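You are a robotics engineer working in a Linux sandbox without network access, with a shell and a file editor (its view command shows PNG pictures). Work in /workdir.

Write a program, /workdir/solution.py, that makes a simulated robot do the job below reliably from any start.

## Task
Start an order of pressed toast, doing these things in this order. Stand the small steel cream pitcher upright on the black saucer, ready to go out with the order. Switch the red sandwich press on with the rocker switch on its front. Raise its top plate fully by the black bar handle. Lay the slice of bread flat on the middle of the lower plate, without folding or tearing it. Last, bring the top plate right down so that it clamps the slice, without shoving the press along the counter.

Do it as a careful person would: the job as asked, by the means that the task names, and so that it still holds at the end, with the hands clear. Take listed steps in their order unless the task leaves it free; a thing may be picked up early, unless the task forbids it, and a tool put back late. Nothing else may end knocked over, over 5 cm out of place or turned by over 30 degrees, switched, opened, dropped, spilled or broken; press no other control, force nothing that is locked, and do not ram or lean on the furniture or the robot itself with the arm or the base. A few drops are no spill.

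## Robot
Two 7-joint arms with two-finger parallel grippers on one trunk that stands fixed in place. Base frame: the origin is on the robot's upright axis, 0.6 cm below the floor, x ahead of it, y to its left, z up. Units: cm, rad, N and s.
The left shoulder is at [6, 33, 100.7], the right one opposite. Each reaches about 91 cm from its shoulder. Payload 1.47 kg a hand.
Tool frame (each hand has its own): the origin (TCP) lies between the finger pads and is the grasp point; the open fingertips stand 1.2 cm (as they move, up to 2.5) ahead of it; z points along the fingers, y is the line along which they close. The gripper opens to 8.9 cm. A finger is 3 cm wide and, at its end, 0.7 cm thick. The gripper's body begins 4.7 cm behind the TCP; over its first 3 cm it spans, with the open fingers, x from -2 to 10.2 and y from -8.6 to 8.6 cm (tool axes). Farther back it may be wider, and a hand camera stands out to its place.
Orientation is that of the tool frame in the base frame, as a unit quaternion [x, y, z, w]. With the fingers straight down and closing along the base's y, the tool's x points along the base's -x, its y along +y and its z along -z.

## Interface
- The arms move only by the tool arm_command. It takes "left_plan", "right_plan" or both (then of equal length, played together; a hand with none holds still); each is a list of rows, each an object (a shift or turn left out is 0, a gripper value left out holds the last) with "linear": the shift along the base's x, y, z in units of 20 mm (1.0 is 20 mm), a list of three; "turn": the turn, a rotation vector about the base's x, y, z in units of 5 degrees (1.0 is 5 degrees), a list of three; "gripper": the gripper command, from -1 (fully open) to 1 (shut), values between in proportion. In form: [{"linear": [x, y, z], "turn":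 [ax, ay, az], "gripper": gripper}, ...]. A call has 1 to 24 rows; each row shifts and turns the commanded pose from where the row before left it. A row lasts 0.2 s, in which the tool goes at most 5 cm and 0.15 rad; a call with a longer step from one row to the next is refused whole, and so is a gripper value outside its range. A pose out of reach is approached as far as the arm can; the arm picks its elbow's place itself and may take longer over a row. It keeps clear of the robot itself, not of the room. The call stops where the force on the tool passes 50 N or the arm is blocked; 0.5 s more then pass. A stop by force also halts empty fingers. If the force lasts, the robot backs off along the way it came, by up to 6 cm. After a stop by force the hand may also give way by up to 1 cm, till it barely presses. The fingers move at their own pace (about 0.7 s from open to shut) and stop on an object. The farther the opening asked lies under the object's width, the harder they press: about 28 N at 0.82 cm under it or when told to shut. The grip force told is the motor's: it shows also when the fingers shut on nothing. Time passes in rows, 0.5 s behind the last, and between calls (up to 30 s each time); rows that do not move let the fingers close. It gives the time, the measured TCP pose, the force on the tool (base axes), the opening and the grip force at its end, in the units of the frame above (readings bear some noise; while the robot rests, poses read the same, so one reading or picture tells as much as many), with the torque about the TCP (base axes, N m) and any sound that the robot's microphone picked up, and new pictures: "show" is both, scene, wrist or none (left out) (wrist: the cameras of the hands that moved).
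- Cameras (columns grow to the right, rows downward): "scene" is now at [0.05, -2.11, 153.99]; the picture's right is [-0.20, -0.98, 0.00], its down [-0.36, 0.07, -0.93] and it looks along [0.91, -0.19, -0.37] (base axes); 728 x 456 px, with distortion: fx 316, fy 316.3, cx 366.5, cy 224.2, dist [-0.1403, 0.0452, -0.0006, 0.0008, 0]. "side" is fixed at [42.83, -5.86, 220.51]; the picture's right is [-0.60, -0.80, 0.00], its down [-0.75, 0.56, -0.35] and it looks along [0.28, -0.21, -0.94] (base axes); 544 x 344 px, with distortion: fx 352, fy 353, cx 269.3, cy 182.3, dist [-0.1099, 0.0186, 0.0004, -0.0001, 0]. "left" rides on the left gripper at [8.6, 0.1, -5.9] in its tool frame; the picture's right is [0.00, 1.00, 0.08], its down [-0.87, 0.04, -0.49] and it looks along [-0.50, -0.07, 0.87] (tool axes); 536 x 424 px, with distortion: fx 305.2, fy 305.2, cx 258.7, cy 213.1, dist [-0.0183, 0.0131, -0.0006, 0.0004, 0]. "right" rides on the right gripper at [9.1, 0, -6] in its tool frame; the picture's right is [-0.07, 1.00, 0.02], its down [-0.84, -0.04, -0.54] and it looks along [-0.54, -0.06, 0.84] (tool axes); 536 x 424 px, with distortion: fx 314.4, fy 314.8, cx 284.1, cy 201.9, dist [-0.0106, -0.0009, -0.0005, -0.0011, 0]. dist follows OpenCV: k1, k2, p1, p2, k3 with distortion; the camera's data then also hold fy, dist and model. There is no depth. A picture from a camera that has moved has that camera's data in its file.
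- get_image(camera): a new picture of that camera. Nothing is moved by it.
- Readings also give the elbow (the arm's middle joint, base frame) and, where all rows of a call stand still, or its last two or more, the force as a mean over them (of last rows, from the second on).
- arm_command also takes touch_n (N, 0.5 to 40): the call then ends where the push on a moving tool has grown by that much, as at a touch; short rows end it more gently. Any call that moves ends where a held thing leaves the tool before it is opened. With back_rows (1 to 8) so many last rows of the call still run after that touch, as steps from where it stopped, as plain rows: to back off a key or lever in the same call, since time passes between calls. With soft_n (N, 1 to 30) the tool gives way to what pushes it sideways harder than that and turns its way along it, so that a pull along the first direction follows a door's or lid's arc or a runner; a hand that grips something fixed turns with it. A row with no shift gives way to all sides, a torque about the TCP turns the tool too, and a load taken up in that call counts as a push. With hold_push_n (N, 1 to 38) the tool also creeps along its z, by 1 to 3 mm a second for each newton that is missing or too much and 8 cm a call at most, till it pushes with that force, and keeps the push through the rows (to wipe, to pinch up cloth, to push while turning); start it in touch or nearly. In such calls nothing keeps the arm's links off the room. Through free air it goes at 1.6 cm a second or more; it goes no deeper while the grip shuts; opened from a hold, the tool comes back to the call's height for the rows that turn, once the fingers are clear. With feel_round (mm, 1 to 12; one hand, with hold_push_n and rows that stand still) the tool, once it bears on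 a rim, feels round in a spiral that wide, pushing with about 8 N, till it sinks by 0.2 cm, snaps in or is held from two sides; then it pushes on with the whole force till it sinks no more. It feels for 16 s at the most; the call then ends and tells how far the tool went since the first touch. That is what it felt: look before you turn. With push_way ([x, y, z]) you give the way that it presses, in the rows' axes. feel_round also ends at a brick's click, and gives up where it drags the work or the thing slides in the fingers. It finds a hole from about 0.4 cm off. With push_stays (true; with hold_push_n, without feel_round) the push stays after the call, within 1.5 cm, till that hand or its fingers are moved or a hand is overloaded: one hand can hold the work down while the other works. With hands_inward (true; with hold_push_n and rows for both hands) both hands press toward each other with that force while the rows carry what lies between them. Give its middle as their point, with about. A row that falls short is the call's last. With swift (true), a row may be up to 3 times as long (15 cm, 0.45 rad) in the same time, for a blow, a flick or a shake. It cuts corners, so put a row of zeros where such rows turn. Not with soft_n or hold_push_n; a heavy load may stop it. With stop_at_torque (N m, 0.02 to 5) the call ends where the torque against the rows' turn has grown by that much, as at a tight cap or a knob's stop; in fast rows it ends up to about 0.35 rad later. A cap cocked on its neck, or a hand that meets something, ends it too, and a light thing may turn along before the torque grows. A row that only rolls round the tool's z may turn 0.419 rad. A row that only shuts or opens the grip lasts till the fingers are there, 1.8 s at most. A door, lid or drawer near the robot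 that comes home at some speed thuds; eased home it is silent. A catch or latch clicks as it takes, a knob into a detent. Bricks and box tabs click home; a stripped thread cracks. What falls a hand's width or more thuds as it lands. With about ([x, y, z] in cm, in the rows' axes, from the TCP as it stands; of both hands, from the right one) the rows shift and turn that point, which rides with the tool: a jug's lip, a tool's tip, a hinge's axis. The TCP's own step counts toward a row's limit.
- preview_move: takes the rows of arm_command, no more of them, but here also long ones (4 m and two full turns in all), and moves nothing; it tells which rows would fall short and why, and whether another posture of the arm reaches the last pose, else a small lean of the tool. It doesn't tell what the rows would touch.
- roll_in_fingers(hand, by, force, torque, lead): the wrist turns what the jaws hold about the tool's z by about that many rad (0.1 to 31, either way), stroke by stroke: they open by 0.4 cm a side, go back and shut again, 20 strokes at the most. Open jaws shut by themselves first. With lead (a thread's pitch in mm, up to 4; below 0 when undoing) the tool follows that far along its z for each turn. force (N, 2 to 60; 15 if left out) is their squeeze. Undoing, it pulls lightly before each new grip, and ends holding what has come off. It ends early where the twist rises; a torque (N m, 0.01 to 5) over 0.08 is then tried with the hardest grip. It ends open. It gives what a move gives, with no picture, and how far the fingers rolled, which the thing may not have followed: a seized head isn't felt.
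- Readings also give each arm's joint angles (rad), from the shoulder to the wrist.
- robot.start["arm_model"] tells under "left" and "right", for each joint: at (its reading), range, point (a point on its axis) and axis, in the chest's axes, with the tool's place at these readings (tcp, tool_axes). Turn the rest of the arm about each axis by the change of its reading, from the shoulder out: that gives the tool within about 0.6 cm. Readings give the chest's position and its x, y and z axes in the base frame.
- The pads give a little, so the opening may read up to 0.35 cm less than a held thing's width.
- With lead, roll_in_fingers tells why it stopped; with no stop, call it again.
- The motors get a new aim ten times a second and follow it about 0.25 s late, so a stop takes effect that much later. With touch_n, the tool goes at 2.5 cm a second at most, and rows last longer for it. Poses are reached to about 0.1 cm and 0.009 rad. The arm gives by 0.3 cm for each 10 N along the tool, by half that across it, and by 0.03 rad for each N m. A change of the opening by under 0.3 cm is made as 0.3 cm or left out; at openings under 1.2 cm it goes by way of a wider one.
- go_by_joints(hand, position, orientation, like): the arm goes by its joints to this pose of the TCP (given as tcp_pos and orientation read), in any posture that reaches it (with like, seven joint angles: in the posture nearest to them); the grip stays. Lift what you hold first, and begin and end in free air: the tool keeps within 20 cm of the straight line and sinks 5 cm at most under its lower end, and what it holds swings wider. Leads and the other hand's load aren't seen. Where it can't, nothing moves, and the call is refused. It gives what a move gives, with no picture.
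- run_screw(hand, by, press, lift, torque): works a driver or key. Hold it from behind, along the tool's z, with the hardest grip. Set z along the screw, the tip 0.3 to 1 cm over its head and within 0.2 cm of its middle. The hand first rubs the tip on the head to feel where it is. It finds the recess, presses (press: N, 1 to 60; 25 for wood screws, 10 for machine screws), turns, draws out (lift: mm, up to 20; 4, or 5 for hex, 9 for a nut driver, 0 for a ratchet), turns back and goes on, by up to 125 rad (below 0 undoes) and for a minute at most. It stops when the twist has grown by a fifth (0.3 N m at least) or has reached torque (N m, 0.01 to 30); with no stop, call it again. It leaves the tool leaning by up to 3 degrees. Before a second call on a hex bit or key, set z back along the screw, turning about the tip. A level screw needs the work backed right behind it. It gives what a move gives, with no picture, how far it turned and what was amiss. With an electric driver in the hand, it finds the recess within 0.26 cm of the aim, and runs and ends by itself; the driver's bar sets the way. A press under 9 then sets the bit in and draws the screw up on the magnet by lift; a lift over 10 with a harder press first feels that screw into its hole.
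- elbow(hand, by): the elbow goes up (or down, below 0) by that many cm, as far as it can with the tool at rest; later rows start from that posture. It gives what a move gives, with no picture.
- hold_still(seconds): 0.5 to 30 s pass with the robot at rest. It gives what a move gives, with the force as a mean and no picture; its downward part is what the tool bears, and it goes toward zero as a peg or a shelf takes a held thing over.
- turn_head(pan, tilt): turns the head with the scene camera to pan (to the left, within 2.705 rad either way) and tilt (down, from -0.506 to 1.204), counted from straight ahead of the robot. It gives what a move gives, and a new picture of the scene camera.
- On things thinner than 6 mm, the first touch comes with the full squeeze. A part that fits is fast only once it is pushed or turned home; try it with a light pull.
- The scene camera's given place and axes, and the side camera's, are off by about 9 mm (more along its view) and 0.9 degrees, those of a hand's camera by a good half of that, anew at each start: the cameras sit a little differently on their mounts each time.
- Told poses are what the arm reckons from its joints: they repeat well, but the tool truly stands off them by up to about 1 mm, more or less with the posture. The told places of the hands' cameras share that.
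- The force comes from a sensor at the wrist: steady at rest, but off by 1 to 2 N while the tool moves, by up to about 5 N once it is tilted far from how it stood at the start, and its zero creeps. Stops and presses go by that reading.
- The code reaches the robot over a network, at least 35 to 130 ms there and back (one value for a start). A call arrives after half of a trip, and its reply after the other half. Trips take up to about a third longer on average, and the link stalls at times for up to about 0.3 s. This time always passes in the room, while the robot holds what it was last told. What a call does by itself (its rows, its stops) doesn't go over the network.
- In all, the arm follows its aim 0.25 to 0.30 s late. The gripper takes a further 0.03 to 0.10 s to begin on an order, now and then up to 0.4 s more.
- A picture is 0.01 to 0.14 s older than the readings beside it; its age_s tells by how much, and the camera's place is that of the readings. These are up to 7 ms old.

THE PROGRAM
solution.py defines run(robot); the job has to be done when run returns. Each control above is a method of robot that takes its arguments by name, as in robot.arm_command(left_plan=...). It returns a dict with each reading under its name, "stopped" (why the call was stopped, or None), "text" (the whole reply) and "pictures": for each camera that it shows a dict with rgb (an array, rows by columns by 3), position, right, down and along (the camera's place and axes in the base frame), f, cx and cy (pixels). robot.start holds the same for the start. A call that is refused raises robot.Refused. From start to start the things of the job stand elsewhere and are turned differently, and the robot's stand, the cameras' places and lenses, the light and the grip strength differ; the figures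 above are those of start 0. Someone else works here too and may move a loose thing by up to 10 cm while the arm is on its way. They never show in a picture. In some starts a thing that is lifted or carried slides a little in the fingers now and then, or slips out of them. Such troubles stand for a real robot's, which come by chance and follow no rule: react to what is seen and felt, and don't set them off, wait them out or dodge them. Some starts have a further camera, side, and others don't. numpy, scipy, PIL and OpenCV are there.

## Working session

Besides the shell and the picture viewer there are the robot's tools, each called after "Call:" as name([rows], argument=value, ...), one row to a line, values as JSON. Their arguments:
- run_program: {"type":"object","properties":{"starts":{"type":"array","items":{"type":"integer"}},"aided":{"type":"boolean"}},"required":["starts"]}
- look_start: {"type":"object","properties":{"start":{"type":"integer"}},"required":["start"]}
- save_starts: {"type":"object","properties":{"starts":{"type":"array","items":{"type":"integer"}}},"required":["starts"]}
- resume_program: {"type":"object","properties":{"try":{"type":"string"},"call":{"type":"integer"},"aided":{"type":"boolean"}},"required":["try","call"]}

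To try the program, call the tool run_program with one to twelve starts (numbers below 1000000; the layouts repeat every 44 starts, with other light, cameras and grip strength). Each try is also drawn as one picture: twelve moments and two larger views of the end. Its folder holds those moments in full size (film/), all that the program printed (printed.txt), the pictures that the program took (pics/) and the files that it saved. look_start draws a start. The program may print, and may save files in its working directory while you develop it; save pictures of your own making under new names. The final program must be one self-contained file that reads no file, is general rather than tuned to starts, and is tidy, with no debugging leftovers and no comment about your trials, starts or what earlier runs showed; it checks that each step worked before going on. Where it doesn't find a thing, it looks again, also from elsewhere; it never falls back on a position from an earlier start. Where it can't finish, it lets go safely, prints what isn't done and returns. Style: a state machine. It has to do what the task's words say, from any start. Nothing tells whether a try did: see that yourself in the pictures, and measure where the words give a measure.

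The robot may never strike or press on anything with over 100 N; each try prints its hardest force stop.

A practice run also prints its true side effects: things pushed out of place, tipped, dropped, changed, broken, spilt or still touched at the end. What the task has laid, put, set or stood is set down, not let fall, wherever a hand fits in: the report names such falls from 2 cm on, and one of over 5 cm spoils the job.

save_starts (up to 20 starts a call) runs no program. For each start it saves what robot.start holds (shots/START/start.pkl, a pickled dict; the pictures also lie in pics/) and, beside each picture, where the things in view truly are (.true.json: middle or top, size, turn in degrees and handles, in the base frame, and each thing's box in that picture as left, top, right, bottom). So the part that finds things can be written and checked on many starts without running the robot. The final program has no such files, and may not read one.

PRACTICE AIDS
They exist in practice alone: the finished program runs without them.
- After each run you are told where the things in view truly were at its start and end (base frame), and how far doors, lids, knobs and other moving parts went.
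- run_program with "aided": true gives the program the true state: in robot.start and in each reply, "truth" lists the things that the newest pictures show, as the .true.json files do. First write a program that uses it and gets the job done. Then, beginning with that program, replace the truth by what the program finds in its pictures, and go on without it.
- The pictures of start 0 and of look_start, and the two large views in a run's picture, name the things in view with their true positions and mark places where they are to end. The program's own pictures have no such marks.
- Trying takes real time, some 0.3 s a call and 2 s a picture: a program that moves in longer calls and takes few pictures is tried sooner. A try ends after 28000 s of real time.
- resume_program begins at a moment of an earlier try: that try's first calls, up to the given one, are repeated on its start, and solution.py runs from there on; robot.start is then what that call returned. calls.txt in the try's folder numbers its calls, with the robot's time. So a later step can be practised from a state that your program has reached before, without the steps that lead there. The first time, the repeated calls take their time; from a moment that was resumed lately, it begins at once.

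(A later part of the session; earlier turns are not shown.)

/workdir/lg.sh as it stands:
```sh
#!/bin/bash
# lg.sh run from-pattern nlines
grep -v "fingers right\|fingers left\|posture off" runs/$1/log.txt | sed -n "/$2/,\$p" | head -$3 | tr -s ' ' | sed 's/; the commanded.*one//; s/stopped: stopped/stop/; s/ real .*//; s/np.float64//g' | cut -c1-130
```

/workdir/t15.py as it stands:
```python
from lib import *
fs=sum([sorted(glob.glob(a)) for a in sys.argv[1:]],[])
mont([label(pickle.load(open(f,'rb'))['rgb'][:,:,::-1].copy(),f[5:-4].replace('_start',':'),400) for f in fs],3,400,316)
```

Call:
run_program(starts=[13,44,18,10,60,46,48,50], aided=true)

```text
start 13: the program ran to its end; ended at 320 s after 174 calls; force stops 0; side effects: none; picture: runs/037_start13/film.png
truly, at the start (base frame, cm): cream pitcher middle [79.7, 12.3, 95.3], turned 87.0 degrees; saucer middle [62.4, 34.1, 91.9], turned -132.0 degrees; sandwich press switch middle [55.3, -19.8, 93.6], turned to -7.0 degrees (shut -7.0, open 7.0); sandwich press plate middle [68.9, -11.7, 100.1], turned to -0.0 degrees (shut 0.0, open 100.0); slice of bread middle [57.4, 13.1, 91.4]; sugar pourer middle [32.9, -60.0, 141.5], turned -176.0 degrees; sugar pourer middle [24.4, -59.6, 141.5], turned 142.0 degrees; sugar pourer middle [41.8, -60.6, 141.5], turned -157.0 degrees; grape bin lid middle [35.9, -68.1, 117.3], turned to -0.0 degrees (shut 0.0, open 85.0); berry bin lid middle [24.7, -67.5, 117.3], turned to -0.0 degrees (shut 0.0, open 85.0); sugar pourer middle [15.3, -59.2, 141.5], turned 171.0 degrees; orange bin lid middle [13.5, -66.9, 117.3], turned to -0.0 degrees (shut 0.0, open 85.0); sugar pourer middle [6.9, -58.6, 141.5], turned 173.0 degrees; sugar pourer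 lid middle [15.3, -59.1, 148.3], turned to -0.0 degrees (shut 0.0, open 100.0); grape jelly portion middle [35.7, -72.2, 110.7], turned 180.0 degrees; bowl middle [59.0, -44.0, 93.2], turned 104.0 degrees
truly, at the end (base frame, cm): cream pitcher middle [62.5, 35.8, 96.2], turned 84.0 degrees; saucer middle [62.4, 34.1, 91.9], turned -132.0 degrees; sandwich press switch middle [55.8, -19.8, 93.5], turned to 7.0 degrees (shut -7.0, open 7.0); sandwich press plate middle [69.2, -11.4, 100.5], turned to 1.7 degrees (shut 0.0, open 100.0); slice of bread middle [69.0, -11.2, 97.3]; oat ring knob middle [80.2, -40.6, 117.3], turned to 0.0 degrees (shut 0.0, open 300.0); sugar pourer middle [41.8, -60.6, 141.5], turned -157.0 degrees; sugar pourer middle [32.9, -60.0, 141.5], turned -176.0 degrees; corn flake knob middle [79.2, -60.6, 117.3], turned to 0.0 degrees (shut 0.0, open 300.0); bowl middle [59.0, -44.0, 93.2], turned 104.0 degrees; grape bin lid middle [35.9, -68.1, 117.3], turned to -0.0 degrees (shut 0.0, open 85.0); oat ring hopper lid middle [91.8, -41.3, 152.6], turned 87.0 degrees; sugar pourer middle [24.4, -59.6, 141.5], turned 142.0 degrees
truly, parts that move: sandwich press switch turns from -7 (shut) to 7 (open) degrees: -7 at the start, -7 to 7 on the way, 7 at the end; sandwich press plate turns from 0 (shut) to 100 (open) degrees: -0 at the start, -0 to 100 on the way, 1.7 at the end; grape bin lid turns from 0 (shut) to 85 (open) degrees: -0 at the start, -0 to -0 on the way, -0 at the end; berry bin lid turns from 0 (shut) to 85 (open) degrees: -0 at the start, -0 to -0 on the way, -0 at the end; orange bin lid turns from 0 (shut) to 85 (open) degrees: -0 at the start, -0 to -0 on the way, -0 at the end; sugar pourer lid turns from 0 (shut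) to 100 (open) degrees: -0 at the start, -0 to -0 on the way, -0 at the end; oat ring knob turns from 0 (shut) to 300 (open) degrees: 0 at the start, 0 to 0 on the way, 0 at the end; corn flake knob turns from 0 (shut) to 300 (open) degrees: 0 at the start, 0 to 0 on the way, 0 at the end
Done: the pitcher is on the saucer, and the press is on and shut on the slice.

start 44: the program ran to its end; ended at 276 s after 150 calls; force stops 0; side effects: none; picture: runs/037_start44/film.png
truly, at the start (base frame, cm): cream pitcher middle [82.3, -12.5, 96.5], turned 81.0 degrees; saucer middle [68.0, 5.8, 93.1], turned -33.0 degrees; sandwich press switch middle [62.8, -49.0, 94.8], turned to -7.0 degrees (shut -7.0, open 7.0); sandwich press plate middle [74.3, -38.0, 101.3], turned to -0.0 degrees (shut 0.0, open 100.0); slice of bread middle [68.5, -13.2, 92.7]; batter cup middle [68.0, 24.6, 97.5], turned -96.0 degrees
truly, at the end (base frame, cm): cream pitcher middle [73.8, 13.6, 97.4], turned 72.0 degrees; saucer middle [72.8, 11.5, 93.1], turned -33.0 degrees; sandwich press switch middle [61.7, -48.8, 94.8], turned to 7.0 degrees (shut -7.0, open 7.0); sandwich press plate middle [73.3, -38.0, 101.8], turned to 1.9 degrees (shut 0.0, open 100.0); slice of bread middle [73.0, -38.2, 98.5]
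truly, parts that move: sandwich press switch turns from -7 (shut) to 7 (open) degrees: -7 at the start, -7 to 7 on the way, 7 at the end; sandwich press plate turns from 0 (shut) to 100 (open) degrees: -0 at the start, -0 to 100 on the way, 1.9 at the end; soup kettle heat dial turns from 210 (shut) to 0 (open) degrees: 210 at the start, 210 to 210 on the way, 210 at the end; soup drawer slides from 0 (shut) to 340 (open) mm: 0 at the start, 0 to 0 on the way, 0 at the end; waffle drawer slides from 0 (shut) to 340 (open) mm: 38.7 at the start, 38.7 to 38.7 on the way, 38.7 at the end; oat ring knob turns from 0 (shut) to 300 (open) degrees: 0 at the start, 0 to 0 on the way, 0 at the end; sugar pourer lid turns from 0 (shut) to 100 (open) degrees: -0 at the start, -0 to -0 on the way, -0 at the end; grape bin lid turns from 0 (shut) to 85 (open) degrees: 6.4 at the start, 6.4 to 6.4 on the way, 6.4 at the end
lower_plate: stopped in row 8 (right hand): the held thing left the tool; the commanded pose is now the measured one
Done: the pitcher is on the saucer, and the press is on and shut on the slice.

start 18: the program ran to its end; ended at 276 s after 140 calls; force stops 0; side effects: none; picture: runs/037_start18/film.png
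truly, at the start (base frame, cm): cream pitcher middle [61.8, -50.0, 95.0], turned 57.0 degrees; saucer middle [65.3, -29.7, 91.6], turned -147.0 degrees; sandwich press switch middle [21.9, -63.6, 93.3], turned to -7.0 degrees (shut -7.0, open 7.0); sandwich press plate middle [37.6, -61.0, 99.8], turned to -0.0 degrees (shut 0.0, open 100.0); slice of bread middle [52.6, -41.9, 91.1]
truly, at the end (base frame, cm): cream pitcher middle [66.3, -28.5, 95.9], turned 62.0 degrees; saucer middle [65.3, -29.7, 91.6], turned -147.0 degrees; sandwich press switch middle [21.9, -63.6, 93.2], turned to 7.0 degrees (shut -7.0, open 7.0); sandwich press plate middle [37.6, -61.0, 100.2], turned to 1.9 degrees (shut 0.0, open 100.0); slice of bread middle [37.4, -61.7, 96.9]; oatmeal box middle [64.9, -71.9, 156.1], turned -138.0 degrees; oatmeal box middle [57.2, -79.0, 156.1], turned -138.0 degrees
truly, parts that move: sandwich press switch turns from -7 (shut) to 7 (open) degrees: -7 at the start, -7 to 7 on the way, 7 at the end; sandwich press plate turns from 0 (shut) to 100 (open) degrees: -0 at the start, -0 to 100 on the way, 1.9 at the end; oat ring knob turns from 0 (shut) to 300 (open) degrees: 0 at the start, 0 to 0 on the way, 0 at the end; soup drawer slides from 0 (shut) to 340 (open) mm: 0 at the start, 0 to 0 on the way, 0 at the end; soup kettle heat dial turns from 210 (shut) to 0 (open) degrees: 210 at the start, 210 to 210 on the way, 210 at the end; cereal drawer slides from 0 (shut) to 340 (open) mm: 0 at the start, 0 to 0 on the way, 0 at the end; corn flake knob turns from 0 (shut) to 300 (open) degrees: 0 at the start, 0 to 0 on the way, 0 at the end; grape bin lid turns from 0 (shut) to 85 (open) degrees: 7.2 at the start, 7.2 to 7.2 on the way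, 7.2 at the end
Done: the pitcher is on the saucer, and the press is on and shut on the slice.

start 10: the program ran to its end; ended at 262 s after 145 calls; force stops 0; side effects: none; picture: runs/037_start10/film.png
truly, at the start (base frame, cm): cream pitcher middle [74.1, 6.9, 95.6], turned 106.0 degrees; saucer middle [55.2, 28.1, 92.2], turned 0.0 degrees; sandwich press switch middle [59.9, -32.4, 93.9], turned to -7.0 degrees (shut -7.0, open 7.0); sandwich press plate middle [66.6, -18.0, 100.4], turned to -0.0 degrees (shut 0.0, open 100.0); slice of bread middle [58.7, 8.5, 91.7]; sugar pourer middle [34.8, -67.4, 141.1], turned -169.0 degrees; sugar pourer middle [43.8, -67.0, 141.1], turned -150.0 degrees; batter cup middle [62.3, 42.8, 96.6], turned -77.0 degrees; grape bin lid middle [38.8, -75.2, 117.6], turned to -0.0 degrees (shut 0.0, open 85.0); sugar pourer lid middle [43.7, -66.9, 147.0], turned to -0.0 degrees (shut 0.0, open 100.0); berry bin lid middle [27.6, -75.9, 117.6], turned to -0.0 degrees (shut 0.0, open 85.0)
truly, at the end (base frame, cm): cream pitcher middle [54.0, 29.1, 96.5], turned 117.0 degrees; saucer middle [55.2, 28.1, 92.2], turned 0.0 degrees; sandwich press plate middle [66.7, -18.0, 100.8], turned to 1.8 degrees (shut 0.0, open 100.0); slice of bread middle [66.7, -17.8, 97.5]; bran flakes box middle [88.4, 32.8, 155.8], turned -86.0 degrees; rice puffs box middle [89.1, 22.3, 155.8], turned -86.0 degrees; bran flakes box middle [87.7, 43.2, 155.8], turned -86.0 degrees; rice puffs box middle [89.8, 11.8, 155.8], turned -86.0 degrees
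truly, parts that move: sandwich press switch turns from -7 (shut) to 7 (open) degrees: -7 at the start, -7 to 7 on the way, 7 at the end; sandwich press plate turns from 0 (shut) to 100 (open) degrees: -0 at the start, -0 to 100 on the way, 1.8 at the end; grape bin lid turns from 0 (shut) to 85 (open) degrees: -0 at the start, -0 to -0 on the way, -0 at the end; sugar pourer lid turns from 0 (shut) to 100 (open) degrees: -0 at the start, -0 to -0 on the way, -0 at the end; berry bin lid turns from 0 (shut) to 85 (open) degrees: -0 at the start, -0 to -0 on the way, -0 at the end; oat ring knob turns from 0 (shut) to 300 (open) degrees: 0 at the start, 0 to 0 on the way, 0 at the end; soup drawer slides from 0 (shut) to 340 (open) mm: 0 at the start, 0 to 0 on the way, 0 at the end; soup kettle heat dial turns from 210 (shut) to 0 (open) degrees: 210 at the start, 210 to 210 on the way, 210 at the end
Done: the pitcher is on the saucer, and the press is on and shut on the slice.

start 60: the program ran to its end; ended at 321 s after 167 calls; force stops 0; side effects: none; picture: runs/037_start60/film.png
truly, at the start (base frame, cm): cream pitcher middle [78.1, 15.0, 96.7], turned 87.0 degrees; saucer middle [62.7, 33.1, 93.3], turned 48.0 degrees; sandwich press switch middle [63.2, -25.0, 95.0], turned to -7.0 degrees (shut -7.0, open 7.0); sandwich press plate middle [70.6, -11.0, 101.5], turned to -0.0 degrees (shut 0.0, open 100.0); slice of bread middle [64.6, 14.5, 92.9]; batter cup middle [57.6, 50.6, 97.7], turned -80.0 degrees; sugar pourer middle [34.5, -64.9, 142.3], turned 151.0 degrees; sugar pourer middle [43.0, -63.8, 142.3], turned -166.0 degrees; sugar pourer middle [25.4, -65.9, 142.3], turned -179.0 degrees; berry jam portion middle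 [38.0, -70.7, 112.1], turned 174.0 degrees; sugar pourer middle [51.8, -63.0, 142.3], turned -148.0 degrees; berry bin lid middle [36.1, -72.6, 118.7], turned to -0.0 degrees (shut 0.0, open 85.0); sugar pourer lid middle [34.5, -64.8, 148.3], turned to -0.0 degrees (shut 0.0, open 100.0); grape jelly portion middle [47.1, -69.9, 112.1], turned -170.0 degrees; sugar pourer lid middle [42.9, -63.7, 148.3], turned to -0.0 degrees (shut 0.0, open 100.0); grape bin lid middle [47.3, -71.6, 120.8], turned to 16.1 degrees (shut 0.0, open 85.0)
truly, at the end (base frame, cm): cream pitcher middle [62.8, 34.6, 97.6], turned 90.0 degrees; saucer middle [62.7, 33.1, 93.3], turned 48.0 degrees; sandwich press switch middle [62.8, -25.1, 94.9], turned to 7.0 degrees (shut -7.0, open 7.0); sandwich press plate middle [70.3, -11.1, 102.0], turned to 2.0 degrees (shut 0.0, open 100.0); slice of bread middle [70.5, -11.1, 98.7]; oat ring knob middle [86.4, -36.9, 118.7], turned to 0.0 degrees (shut 0.0, open 300.0); sugar pourer middle [51.8, -63.0, 142.3], turned -148.0 degrees; sugar pourer lid middle [51.8, -62.9, 148.3], turned to -0.0 degrees (shut 0.0, open 100.0); sugar pourer middle [43.0, -63.8, 142.3], turned -166.0 degrees; oat ring hopper lid middle [97.9, -35.6, 154.0], turned 97.0 degrees; corn flake knob middle [88.7, -56.8, 118.7], turned to 0.0 degrees (shut 0.0, open 300.0); sugar pourer lid middle [42.9, -63.7, 148.3], turned to -0.0 degrees (shut 0.0, open 100.0); bran flakes box middle [90.8, 49.1, 157.4], turned -83.0 degrees; bowl middle [71.4, -37.6, 94.6], turned 144.0 degrees; sandwich press middle [72.4, -10.4, 95.6], turned -72.0 degrees
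truly, parts that move: sandwich press switch turns from -7 (shut) to 7 (open) degrees: -7 at the start, -7 to 7 on the way, 7 at the end; sandwich press plate turns from 0 (shut) to 100 (open) degrees: -0 at the start, -0 to 100 on the way, 2 at the end; berry bin lid turns from 0 (shut) to 85 (open) degrees: -0 at the start, -0 to -0 on the way, -0 at the end; sugar pourer lid turns from 0 (shut) to 100 (open) degrees: -0 at the start, -0 to -0 on the way, -0 at the end; sugar pourer lid turns from 0 (shut) to 100 (open) degrees: -0 at the start, -0 to -0 on the way, -0 at the end; grape bin lid turns from 0 (shut) to 85 (open) degrees: 16.1 at the start, 16.1 to 16.1 on the way, 16.1 at the end; oat ring knob turns from 0 (shut) to 300 (open) degrees: 0 at the start, 0 to 0 on the way, 0 at the end; sugar pourer lid turns from 0 (shut) to 100 (open) degrees: -0 at the start, -0 to -0 on the way, -0 at the end
lower_plate: stopped in row 13 (right hand): the held thing left the tool; the commanded pose is now the measured one
Done: the pitcher is on the saucer, and the press is on and shut on the slice.

start 46: the program ran to its end; ended at 264 s after 143 calls; force stops 0; side effects: none; picture: runs/037_start46/film.png
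truly, at the start (base frame, cm): cream pitcher middle [79.6, 12.6, 96.0], turned 88.0 degrees; saucer middle [60.3, 28.4, 92.6], turned -153.0 degrees; sandwich press switch middle [55.6, -18.6, 94.3], turned to -7.0 degrees (shut -7.0, open 7.0); sandwich press plate middle [70.3, -12.6, 100.8], turned to -0.0 degrees (shut 0.0, open 100.0); slice of bread middle [67.3, 12.7, 92.1]; bowl middle [55.4, -42.3, 93.9], turned -151.0 degrees; sugar pourer middle [29.0, -71.0, 142.0], turned -178.0 degrees; sugar pourer middle [37.9, -72.0, 142.0], turned -159.0 degrees; sugar pourer middle [20.5, -70.4, 142.0], turned 140.0 degrees
truly, at the end (base frame, cm): cream pitcher middle [60.6, 30.6, 96.9], turned 90.0 degrees; saucer middle [60.3, 28.4, 92.6], turned -153.0 degrees; sandwich press switch middle [55.6, -18.6, 94.2], turned to 7.0 degrees (shut -7.0, open 7.0); sandwich press plate middle [70.4, -12.6, 101.2], turned to 1.9 degrees (shut 0.0, open 100.0); slice of bread middle [71.1, -12.6, 97.9]
truly, parts that move: sandwich press switch turns from -7 (shut) to 7 (open) degrees: -7 at the start, -7 to 7 on the way, 7 at the end; sandwich press plate turns from 0 (shut) to 100 (open) degrees: -0 at the start, -0 to 100 on the way, 1.9 at the end; soup drawer slides from 0 (shut) to 340 (open) mm: 0 at the start, 0 to 0 on the way, 0 at the end; soup kettle heat dial turns from 210 (shut) to 0 (open) degrees: 210 at the start, 210 to 210 on the way, 210 at the end; waffle drawer slides from 0 (shut) to 340 (open) mm: 55.6 at the start, 55.6 to 55.6 on the way, 55.6 at the end; oat ring knob turns from 0 (shut) to 300 (open) degrees: 0 at the start, 0 to 0 on the way, 0 at the end; cereal drawer slides from 0 (shut) to 340 (open) mm: 0 at the start, 0 to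 0 on the way, 0 at the end
Done: the pitcher is on the saucer, and the press is on and shut on the slice.

start 48: the program ran to its end; ended at 273 s after 143 calls; force stops 0; side effects: none; picture: runs/037_start48/film.png
truly, at the start (base frame, cm): cream pitcher middle [67.2, -42.7, 96.3], turned 65.0 degrees; saucer middle [67.8, -17.3, 92.8], turned 124.0 degrees; sandwich press switch middle [29.1, -60.3, 94.5], turned to -7.0 degrees (shut -7.0, open 7.0); sandwich press plate middle [44.3, -55.9, 101.1], turned to -0.0 degrees (shut 0.0, open 100.0); slice of bread middle [53.7, -33.5, 92.4]
truly, at the end (base frame, cm): cream pitcher middle [69.0, -15.9, 97.2], turned 66.0 degrees; saucer middle [67.8, -17.3, 92.8], turned 124.0 degrees; sandwich press plate middle [44.4, -55.9, 101.5], turned to 1.8 degrees (shut 0.0, open 100.0); slice of bread middle [44.3, -56.5, 98.2]
truly, parts that move: sandwich press switch turns from -7 (shut) to 7 (open) degrees: -7 at the start, -7 to 7 on the way, 7 at the end; sandwich press plate turns from 0 (shut) to 100 (open) degrees: -0 at the start, -0 to 100 on the way, 1.8 at the end; soup drawer slides from 0 (shut) to 340 (open) mm: 51.5 at the start, 51.5 to 51.5 on the way, 51.5 at the end; soup kettle heat dial turns from 210 (shut) to 0 (open) degrees: 210 at the start, 210 to 210 on the way, 210 at the end; waffle drawer slides from 0 (shut) to 340 (open) mm: 59.1 at the start, 59.1 to 59.1 on the way, 59.1 at the end; oat ring knob turns from 0 (shut) to 300 (open) degrees: 0 at the start, 0 to 0 on the way, 0 at the end; corn flake knob turns from 0 (shut) to 300 (open) degrees: 0 at the start, 0 to 0 on the way, 0 at the end; sugar pourer lid turns from 0 (shut) to 100 (open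) degrees: -0 at the start, -0 to -0 on the way, -0 at the end
Done: the pitcher is on the saucer, and the press is on and shut on the slice.

start 50: the program ran to its end; ended at 369 s after 210 calls; force stops 0; side effects: none; picture: runs/037_start50/film.png
truly, at the start (base frame, cm): cream pitcher middle [57.0, 18.0, 95.2], turned 91.0 degrees; saucer middle [45.0, 35.7, 91.8], turned -95.0 degrees; sandwich press switch middle [42.3, -20.5, 93.7], turned to -7.0 degrees (shut -7.0, open 7.0); sandwich press plate middle [52.5, -8.4, 100.1], turned to -0.0 degrees (shut 0.0, open 100.0); slice of bread middle [39.3, 16.9, 91.4]; sugar pourer middle [29.1, -55.3, 140.9], turned -150.0 degrees; sugar pourer middle [20.2, -55.8, 140.9], turned -169.0 degrees; grape bin lid middle [24.2, -63.5, 117.2], turned to -0.0 degrees (shut 0.0, open 85.0); oat ring knob middle [64.8, -30.7, 117.2], turned to 0.0 degrees (shut 0.0, open 300.0); soup kettle lid middle [75.8, 29.2, 123.2], turned -54.0 degrees; sugar pourer lid middle [29.1, -55.2, 147.0], turned to -0.0 degrees (shut 0.0, open 100.0); bowl middle [49.4, -38.1, 93.1], turned -138.0 degrees; soup kettle heat dial middle [61.7, 18.9, 95.9], turned to 210.0 degrees (shut 210.0, open 0.0); sugar pourer middle [11.7, -56.5, 140.9], turned 149.0 degrees; berry bin lid middle [13.0, -64.3, 117.2], turned to -0.0 degrees (shut 0.0, open 85.0); grape jelly portion middle [25.9, -68.2, 110.6], turned 179.0 degrees
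truly, at the end (base frame, cm): cream pitcher middle [44.8, 37.5, 96.1], turned 93.0 degrees; saucer middle [45.0, 35.7, 91.8], turned -95.0 degrees; sandwich press switch middle [42.6, -19.6, 93.6], turned to 7.0 degrees (shut -7.0, open 7.0); sandwich press plate middle [52.4, -7.0, 100.5], turned to 1.7 degrees (shut 0.0, open 100.0); slice of bread middle [52.1, -7.1, 97.3]; oatmeal box middle [76.5, 2.7, 156.0], turned -86.0 degrees; oatmeal box middle [75.7, 13.2, 156.0], turned -86.0 degrees; rice puffs box middle [75.0, 23.6, 156.0], turned -86.0 degrees; rice puffs box middle [74.2, 34.1, 156.0], turned -86.0 degrees; oat ring hopper lid middle [76.3, -29.9, 152.5], turned 94.0 degrees
truly, parts that move: sandwich press switch turns from -7 (shut) to 7 (open) degrees: -7 at the start, -7 to 7 on the way, 7 at the end; sandwich press plate turns from 0 (shut) to 100 (open) degrees: -0 at the start, -0 to 100 on the way, 1.7 at the end; grape bin lid turns from 0 (shut) to 85 (open) degrees: -0 at the start, -0 to -0 on the way, -0 at the end; oat ring knob turns from 0 (shut) to 300 (open) degrees: 0 at the start, 0 to 0 on the way, 0 at the end; sugar pourer lid turns from 0 (shut) to 100 (open) degrees: -0 at the start, -0 to -0 on the way, -0 at the end; soup kettle heat dial turns from 210 (shut) to 0 (open) degrees: 210 at the start, 209.7 to 210 on the way, 209.7 at the end; berry bin lid turns from 0 (shut) to 85 (open) degrees: -0 at the start, -0 to -0 on the way, -0 at the end; corn flake knob turns from 0 (shut) to 300 (open) degrees: 0 at the start, 0 to 0 on the way, 0 at the end
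move_pitcher: the fingers met something on the way to the pitcher
move_pitcher: the fingers met something on the way to the pitcher
Done: the pitcher is on the saucer, and the press is on and shut on the slice.
```

```bash
cd /workdir && grep kettle runs/037_start50/log.txt; ./lg.sh 037_start50 '== check_pitcher' 36; for s in 44 60; do ./lg.sh 037_start$s '== lower_plate' 8; done; grep -h "arc 92\|chose.*[12]\.[0-9])" runs/029_start0/log.txt runs/032_start16/log.txt | cut -c1-90; python3 t15.py 'runs/037_start50/v*move_pitcher*' 'runs/037_start50/v04*'
```

```text
   found kettle <[75.78 28.16 90.84] -88.3> 0.00  
   found kettle <[75.72 28.16 90.82] -88.1> 0.00  
   found kettle <[75.93 28.83 90.7 ] -88.0> 0.00  
== check_pitcher call 18 t 36.4
 chose right 0.27 [(15, 70)] [-0.9 -0.52 1.77 1.55 0.06 0.88 0.7 ]
 found saucer <[45.15 35.65 90.73] -0.0> 0.69 err [ 0.15 -0.05 0.03] 0.0
 found pitcher <[57. 16.41 90.73] 93.0> 0.56 err [-0.02 -0.04 0.03] 2.0
== move_pitcher call 22 t 41.6
 chose left 4.48 [(90, 65, 6.6)] [ 1.11 0.58 -0.91 1.24 0.04 1.66 1.9 ]
 found pitcher <[57.04 16.27 90.73] 87.0> 0.72 err [ 0.01 -0.18 0.03] -4.0
 stop in row 17 (left hand): TOUCH [array([ 0.5, -1.2, 0.6])]
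move_pitcher: the fingers met something on the way to the pitcher
== check_pitcher call 34 t 62.8
 chose left 0.38 [(15, 70)] [ 1.61 -0.98 -0.43 2.35 -1.1 1.72 1.52]
 found saucer <[44.9 35.66 90.73] -0.0> 0.56 err [-0.1 -0.04 0.03] 0.0
 found pitcher <[56.89 16.39 90.73] 93.0> 0.52 err [-0.13 -0.06 0.03] 2.0
== move_pitcher call 39 t 68.6
 chose left 3.87 [(90, 65, 6.6)] [ 1.12 0.58 -0.91 1.25 0.03 1.66 1.9 ]
 found pitcher <[56.98 16.29 90.73] 87.0> 0.71 err [-0.04 -0.16 0.03] -4.0
 stop in row 17 (left hand): TOUCH [array([-0.1, -0.9, 0.5])]
move_pitcher: the fingers met something on the way to the pitcher
== check_pitcher call 47 t 82.6
 chose left 0.38 [(30, 70)] [ 0.93 -0.57 -0.06 2.22 -0.77 1.44 1.55]
 found saucer <[44.93 35.34 90.73] -0.0> 0.60 err [-0.07 -0.36 0.03] 0.0
 found pitcher <[56.96 16.35 90.73] 93.0> 0.58 err [-0.07 -0.1 0.03] 2.0
== move_pitcher call 52 t 88.0
 chose left 3.84 [(84, 65, 6.6)] [ 1.17 0.53 -0.93 1.33 -0. 1.59 1.83]
 found pitcher <[57.02 16.28 90.73] 87.0> 0.69 err [-0.01 -0.17 0.03] -4.0
 found saucer <[45.03 35.48 90.73] -0.0> 0.57 err [ 0.03 -0.22 0.03] 0.0
 stop in row 16 (left hand): TOUCH [array([ 0.1, -0.4, -3.3])]
 sunk -0.52
== check_pitcher call 65 t 114.2
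 chose left 0.48 [(60, 70)] [ 1.22 -0.49 -0.41 2.24 -0.85 1.69 2.04]
 found saucer <[45. 35.61 90.73] -0.0> 0.56 err [-0. -0.09 0.03] 0.0
 found pitcher <[44.8 35.78 91.63] 96.0> 0.51 err [-0.08 -0.17 0.03] 3.0
== switch_on call 69 t 117.2
 chose left 0.33 [(-30, 70)] [ 1.25 -0.46 -0.2 2.07 -0.59 0.95 0.79]
 found press <[66.18 -6.96 90.73] 5.8> 0.58 err [-0.32 0.04 -0.02] 0.1
 chose right 5.42 [(60, 30, -75)] [-0.75 -0.65 0.2 2.83 1.15 1.46 2.75]
== lower_plate call 132 t 232.4
 LED off [-0.09 0.01 0.21 0. 0.25 0. -0.35]
 chose right 8.1 (0, 20, -2, -90, 0, 2.3) [-0.29 0.6 0.38 1.3 0.11 -0.34 -1.89]
 arc 100.0 92.0 92.4 [-0.28 -1.21 2.5 ] [0. 0. 0.]
 stop in row 8 (right hand): the held thing left the tool [array([-1.9, -0.6, -1.3])]
 lost w 1.76 g 0.1 F [-1.9 -0.6 -1.3] (array([ -0.17, -30.62, -4.78]), array([14.97, 22.28, 6.49]))
lower_plate: stopped in row 8 (right hand): the held thing left the tool
== check_lowered call 147 t 271.5
== lower_plate call 147 t 276.9
 refused 0 7 7 9 [11.5 16.2 17. 13.8 11. 9.4 7. 4.7] [ 0.25 0.5 0.06 1.36 -0.02 -0.22 -1.29]
 refused 0 7 7 9 [11.5 16.2 17.4 14.2 11.5 9.7 7. 4.7] [ 0.24 0.5 0.1 1.36 0.03 -0.22 -1.37]
 chose right 10.55 (0, 20, -2, 90, 0, 2.3) [ 0.36 0.6 -0.05 1.26 -0.02 -0.32 1.62]
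 arc 100.0 92.0 92.5 [ 2.66 -0.25 3.9 ] [0. 0. 0.]
 stop in row 13 (right hand): the held thing left the tool [array([ 1. , 0.2, -5.2])]
 lost w 2.2 g 8.1 F [ 1. 0.2 -5.2] (array([ 0.28, 26.89, 5.41]), array([17.47, 17.17, 6.57]))
lower_plate: stopped in row 13 (right hand): the held thing left the tool
   arc 92.0 95.98061667823913 94.3 [ 0.62 -2.29  6.8 ] [0. 0. 0.]
   chose right 7.32 (0, 20, -2, -90, 6, 2.3) [-0.61  0.7   0.83  1.3  -0.09 -0.28 -1.98]
   arc 92.0 60.0 61.6 [-2.61  1.88  1.8 ] [-0.03  0.2   0.3 ]
   chose right 5.21 (0, 20, 0, 90, 0, 1.4) [ 0.33 -0.29  0.02  2.92  0.04 -0.71  1.56]
   arc 92.0 95.89402978234068 93.0 [1.23 1.49 8.4 ] [0. 0. 0.]
   chose left 10.63 (6.5, 20, -2, 90, 24, 2.3) [ 0.95  0.73 -1.06  1.11 -1.14 -0.05  0.17]
   arc 92.0 60.0 61.1 [-0.95  3.79 -0.2 ] [-0.07 -0.1   0.32]
```

View /workdir/pics/m.png

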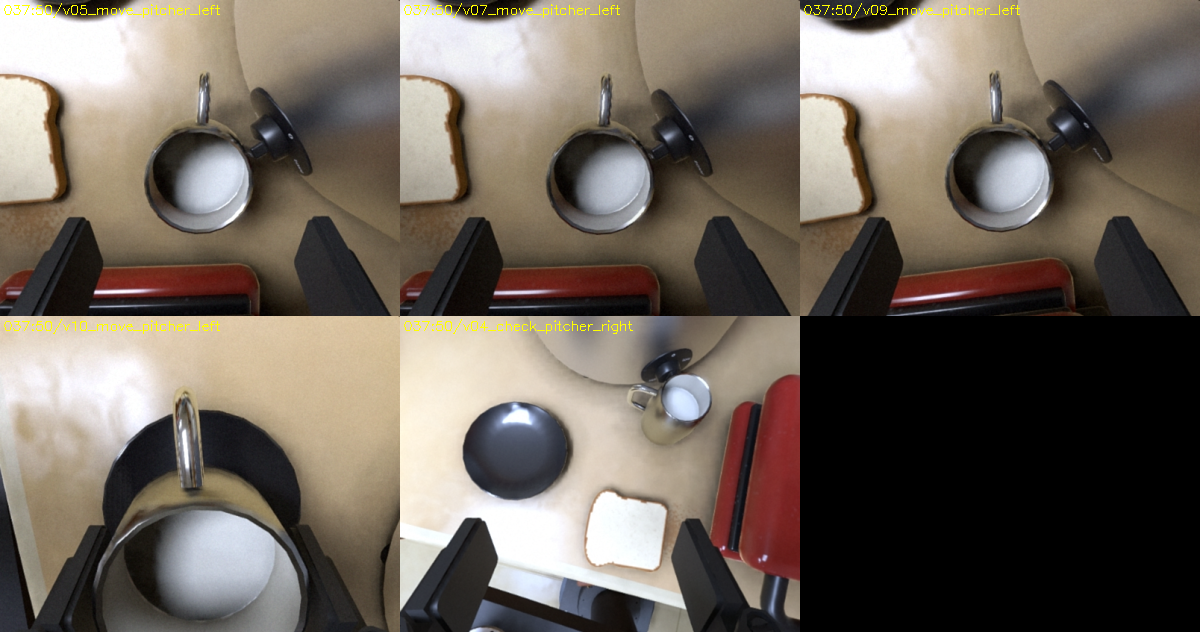

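```bash
cd /workdir && wc -l src/* && cat mk.sh && cat src/f_find.py
```

```text
   84 src/a_geom.py
  102 src/b_arm.py
  127 src/c_world.py
  277 src/d_body.py
  157 src/e_view.py
  171 src/f_find.py
   43 src/g_eyes.py
  696 src/h_job.py
 1657 total
#!/bin/bash
cd /workdir; for f in src/*.py; do cat $f | sed -e :a -e '/^\n*$/{$d;N;ba' -e '}'; echo; echo; done > solution.py; cat dev/dbg.py "$@" >> solution.py; python3 -m py_compile solution.py; date
# ---------------------------------------------------------------- what the things look like
# A shape gives, for a view and a place, outlines as (map, least fall, points, ways outward).

def outline(view, place, bodies, n):
    points, out = view.silhouette([place.world(body) for body in bodies], n)
    return place.local(points), out @ place.axes


def press_shape(view, place, raised=0.0):
    top = np.vstack([slab((-13.35, 0, z), (11.3 - inset, 15.1 - inset), 1.7 - inset) for z, inset in
                     ((8.4, 1.0), (8.7, 0.3), (9.45, 0), (11.05, 0.55), (11.55, 0.7), (11.93, 1.07), (12.07, 1.58))])
    base = np.vstack([slab((-12.96, 0, z), (11.68 - inset, 14.84 - inset), max(1.7 - inset, 0.1)) for z, inset in
                      ((0.46, 2.07), (0.6, 1.55), (0.98, 1.18), (2.4, 0), (3.13, 0.3))])
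    tubes = [[(-30.03, 8.5, 8.67), (-30.03, -8.5, 8.67)]] + [[(-28.2, y, 8.87), (-26.3, y, 9.05)] for y in (10.47, -10.47)]
    return [(view.red, 0.12, *outline(view, place, [swung(top, raised), base], 90)),
            (view.dark, 0.25, *outline(view, place, [swung(np.vstack([a + BALL, b + BALL]), raised) for a, b in tubes], 16))]


def plate_shape(view, place):
    """The black lower plate of the open press, without the stretch in front of the hinge."""
    points, out = outline(view, place, [slab((-13.6, 0, 5.6), (10.1, 13.6), 0.3)], 120)
    free = (points[:, 0] < -5) | (np.abs(points[:, 1]) > 9.5)
    return [(view.dark, 0.3, points[free], out[free])]


def counter_shape(view, place):
    points = xyz(0, np.arange(-40, 71), -COUNTER_THICKNESS)
    out = unit(np.cross(points - place.local(view.at), (0, -1, 0)))
    return [(view.pale, 0.25, points, out)]


def kettle_shape(view, place):
    points, out = outline(view, place, [np.vstack([ring(KETTLE_RADIUS - 0.3, 1.5), ring(KETTLE_RADIUS, 29.8)])], 120)
    top, foot = points[:, 2] > 29, points[:, 2] < 2
    return [(view.dark, 0.1, points[top], out[top]), (-view.dark, 0.1, points[foot], out[foot]),
            (view.grey, 0.05, points[~top], out[~top]),
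            (view.dark, 0.3, *outline(view, place, [BALL * (2.1, 2.1, 1.0) + 34.2 * UP], 20))]


def bowl_shape(view, place):
    return [(view.pale, 0.2, *outline(view, place, [ring(BOWL_RADIUS - 0.3, BOWL_HEIGHT)], 60))]


def saucer_shape(view, place):
    return [(view.grey + 0.2 * view.dark, 0.12, *outline(view, place, [ring(SAUCER_RADIUS - 0.05, SAUCER_HEIGHT - 0.15)], 60))]


def pitcher_shape(view, place):
    rim = outline(view, place, [ring(PITCHER_RIM - 0.1, PITCHER_HEIGHT)], 48)
    return [(view.grey, 0.08, *rim), (view.dark, -0.2, *rim)]


def bread_shape(view, place):
    return [(view.crumb, 0.4, *outline(view, place, [slab(BREAD_THICKNESS * UP, (5.3, 4.6), 1.6)], 60))]


def refine(view, shape, place, doubt, loose=(3, 3, 0, 0)):
    """Fits a shape whose place is known to within about that many cm."""
    per_cm = view.focal[0] / np.linalg.norm(place.at - view.at)
    for reaches in np.geomspace(max(doubt * per_cm, 3), max(0.3 * per_cm, 2.5), 6).reshape(2, 3):
        place = fit(view, place, shape(view, place), reaches, loose)
    return place


def candidates(view, shape, spots, doubt, yaws=(0,), loose=(3, 3, 0, 0), tries=4):
    """Searches these spots and turns for a shape; gives the few places where it fits best."""
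    scores = np.zeros((len(yaws), len(spots)))
    for score, yaw in zip(scores, yaws):
        middle = Place(np.median(spots, 0), yaw)
        for image, least, points, out in shape(view, middle):
            points, out = points[::2] @ middle.axes.T, out[::2] @ middle.axes.T
            score += len(points) * contrast(view, image, least, points, doubt * out, spots)
    return [refine(view, shape, Place(spots[k], yaws[scores[:, k].argmax()]), 1.5 * doubt, loose)
            for k in peaks(spots, scores.max(0), tries, 3 * doubt)]


def locate(*search):
    return max(candidates(*search), key=lambda place: place.score)


def find_press(view):
    """The press is looked for wherever the picture is red, at about a counter's height."""
    spots = grid((0, 120), (-120, 120), 2) + USUAL_COUNTER_HEIGHT * UP
    red = np.nan_to_num(view.read(cv2.blur(view.red, (15, 15)), spots + 12 * UP))
    spots = spots[red >= 0.6 * red.max()]
    press = max((locate(view, press_shape, spots - PLATE[0] * level(yaw), 1.5, yaw + np.array([-10, 0, 10]), (5, 5, 0, 10), 2)
                 for yaw in (-60, -30, 0, 30, 60)), key=lambda place: place.score)
    ray = unit(press.world(PLATE) - view.at)
    guesses = [Place(press.world((ahead, 0, 0)) + farther * ray, press.yaw) for farther in range(-6, 7, 2) for ahead in (-2, 0, 2)]
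    return max((refine(view, press_shape, guess, 1.5, (5, 5, 1.5, 10)) for guess in guesses),
               key=lambda place: place.score - ((place.at[2] - USUAL_COUNTER_HEIGHT) / 12) ** 2)


def find_counter(view, press):
    """The counter's front edge, at the point level with the left side of the black dispenser."""
    spots = press.world(xyz(np.arange(-60, -22), 0, 0))
    counter = locate(view, counter_shape, spots, 1.5, press.yaw + np.arange(-40, 41, 2), (5, 5, 0, 5))
    along = counter.local(press.world(PLATE))[1] - np.arange(0, 45, 0.5)
    dark = np.ma.median(np.ma.masked_invalid(view.read(view.dark, counter.world(xyz(60, along[:, None], np.arange(6, 20))))), 1)
    black = ndimage.binary_opening((dark > dark.min() + 0.7).filled(True), np.ones(12))
    counter.at = counter.world((0, min(along[black.argmax()] + 1.2, along[0] - 12), 0))
    return counter


def find_tray(view, counter):
    """The point of the counter's front edge that is level with the dispenser's left side, told by its black tray."""
    spots = counter.world(xyz(0, np.arange(-3, 3, 0.05), 0))
    fall = contrast(view, view.dark, 0.8, np.arange(36, 44, 0.2)[:, None] * counter.axes[:, 0], 0.2 * counter.axes[:, 1], spots)
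    return spots[fall.argmax()] + TRAY_INSET * counter.axes[:, 1] if fall.max() > 0.25 else counter.at


def find_kettle(view, spots):
    """The soup kettle, with x toward its black dial."""
    foot = locate(view, kettle_shape, spots, 1.2).at
    headings = bearing(view.at - foot) + np.arange(-80, 81, 2)
    shade = view.read(view.dark, foot + (KETTLE_RADIUS + 0.3) * level(headings)[:, None] + np.arange(3, 7, 0.5)[:, None] * UP)
    return Place(foot, headings[ndimage.uniform_filter1d(np.nan_to_num(shade - np.nanmedian(shade)).mean(1), 7).argmax()])


def find_ear(view, pitcher):
    """The heading of the pitcher's ear, at which the picture is streaked along its loop, and how clearly it is."""
    corners = np.array([(3.9, 7.75), (5.9, 7.55), (6.55, 6.6), (6.1, 3.7), (4.4, 2.7)])
    loop = np.vstack([np.linspace(a, b, n, endpoint=False) for a, b, n in zip(corners, corners[1:], (10, 3, 6, 4))])
    headings = np.arange(0, 360, 3)
    points = pitcher.at + loop[:, :1] * level(headings)[:, None] + loop[:, 1:] * UP
    along, ray = unit(np.gradient(points, axis=1)), unit(points - view.at)
    across = unit(np.cross(along, ray))
    patch = points + np.arange(-0.45, 0.5, 0.1)[:, None, None, None] * across
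    steep = [np.abs(view.read(view.dark, patch + 0.12 * way) - view.read(view.dark, patch - 0.12 * way)).mean(0)
             for way in (across, np.cross(across, ray))]
    body = drum(pitcher.at, PITCHER_RIM + 0.4, 0, PITCHER_HEIGHT + 0.3)
    free = body(points + np.arange(-12, 12)[:, None, None, None] * ray).min(0) > 0
    streaks = np.nan_to_num((steep[0] - steep[1]) / (steep[0] + 0.08)) * free
    clarity = ndimage.uniform_filter1d(streaks.mean(1), 3, mode="wrap")
    return float(headings[clarity.argmax()]), clarity.max()


def measure_bread(view, place):
    """The rectangle round the slice's crust: a place whose x is along its length, with its half sizes.
    It scores by how much of the crust shows, and by how evenly pale the crumb is inside it."""
    out = level(np.arange(0, 360, 4))
    radii = np.arange(3, 8.5, 0.1)
    profile = view.read(view.crumb, place.at + BREAD_THICKNESS * UP + radii[:, None] * out[:, None])
    fall = np.nan_to_num(profile[:, :-3] - profile[:, 3:])
    steep = (fall > 0.3 * np.percentile(fall.max(1), 75)) & (fall == ndimage.maximum_filter1d(fall, 5))
    seen = steep.any(1)
    if seen.mean() < 0.3:
        return Place(place.at)
    radius = ndimage.median_filter(radii[steep.argmax(1)][seen], 5, mode="wrap") + 0.35
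    crust = radius[:, None] * out[seen]
    yaws = np.arange(-90, 90)
    spans = np.ptp(crust @ level(yaws).T, axis=0)
    k = (spans * np.roll(spans, 90) + 1e-3 * np.roll(spans, 90)).argmin()
    axes = turn(UP, yaws[k])
    low, high = (crust @ axes).min(0), (crust @ axes).max(0)
    bread = Place(place.at + axes @ (low + high) / 2, yaws[k])
    inside = np.nan_to_num(view.read(view.pale, bread.world(grid((-3.5, 3.6), (-3, 3.1), 0.5) + BREAD_THICKNESS * UP)))
    rim = np.nan_to_num(view.read(view.pale, place.at + crust + BREAD_THICKNESS * UP))
    bread.half = (high - low)[:2] / 2
    bread.score = seen.mean() * np.mean(inside > max(np.percentile(inside, 85) - 0.45, np.median(rim) + 0.2))
    return bread


def lamp_is_lit(view, press):
    """The lamp beside the rocker shows as a small spot that is far brighter than all round it."""
    spots = LAMP + grid((-0.9, 1), (-0.9, 1), 0.1)[:, [2, 0, 1]]
    halo = view.read(view.rgb[..., 1], press.world(spots[:, None] + ring(0.65, 0, 12)[:, [2, 0, 1]]))
    glow = view.read(view.rgb[..., 1], press.world(spots)) - np.nan_to_num(halo).max(1)
    print('   lamp',np.nan_to_num(glow).max(),np.isnan(glow).mean()) #DBG
    return np.nan_to_num(glow).max() > 70
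```

```bash
cd /workdir && cat src/g_eyes.py
```

```text
class Eyes:
    """Takes pictures, corrects the cameras' told places, and marks where the robot is in the way."""

    def __init__(self, body):
        self.body = body
        self.shifts = {hand: [] for hand in HANDS}
        self.as_seen = self.as_it_is = Place((0, 0, 0))

    def correct(self, view):
        view.at = self.as_it_is.world(self.as_seen.local(view.at))
        view.axes = view.axes @ self.as_seen.axes @ self.as_it_is.axes.T

    def hide_arm(self, view, hand, margin):
        centres, radii = self.body.arms[hand].balls(self.body.joints(hand)[None], self.body.opening(hand))
        view.hide(centres[0], radii + margin)

    def head(self, toward=None):
        if toward is None:
            reply = self.body.call("get_image", camera="scene")
        else:
            reply = self.body.call("turn_head", pan=float(toward[0]), tilt=float(np.clip(toward[1], 0, 1.2)))
        view = View(reply["pictures"]["scene"])
        self.correct(view)
        for hand in HANDS:
            self.hide_arm(view, hand, 1.2)
        keep(view,'scene',self.body) #DBG
        return view

    def hand(self, hand, empty=True):
        view = View(self.body.call("get_image", camera=hand)["pictures"][hand])
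        (position, axes), opening = self.body.pose(hand), self.body.opening(hand)
        if empty and opening > 2.5 or not self.shifts[hand]:
            fingers = finger_shift(view, (position, axes), opening)
            self.shifts[hand].append((*fingers.at @ axes, fingers.score ** 8 + 1e-9))
            print('   fingers',hand,fingers.at@axes,round(fingers.score,2)) #DBG
        shifts = np.array(self.shifts[hand])
        view.at = view.at - axes @ np.average(shifts[:, :3], 0, shifts[:, 3])
        balls = hand_balls(opening)
        view.hide(position + balls[:, :3] @ axes.T, balls[:, 3] + 0.5)
        self.hide_arm(view, HANDS[hand == "left"], 1.2)
        keep(view,hand,self.body) #DBG
        return view
```

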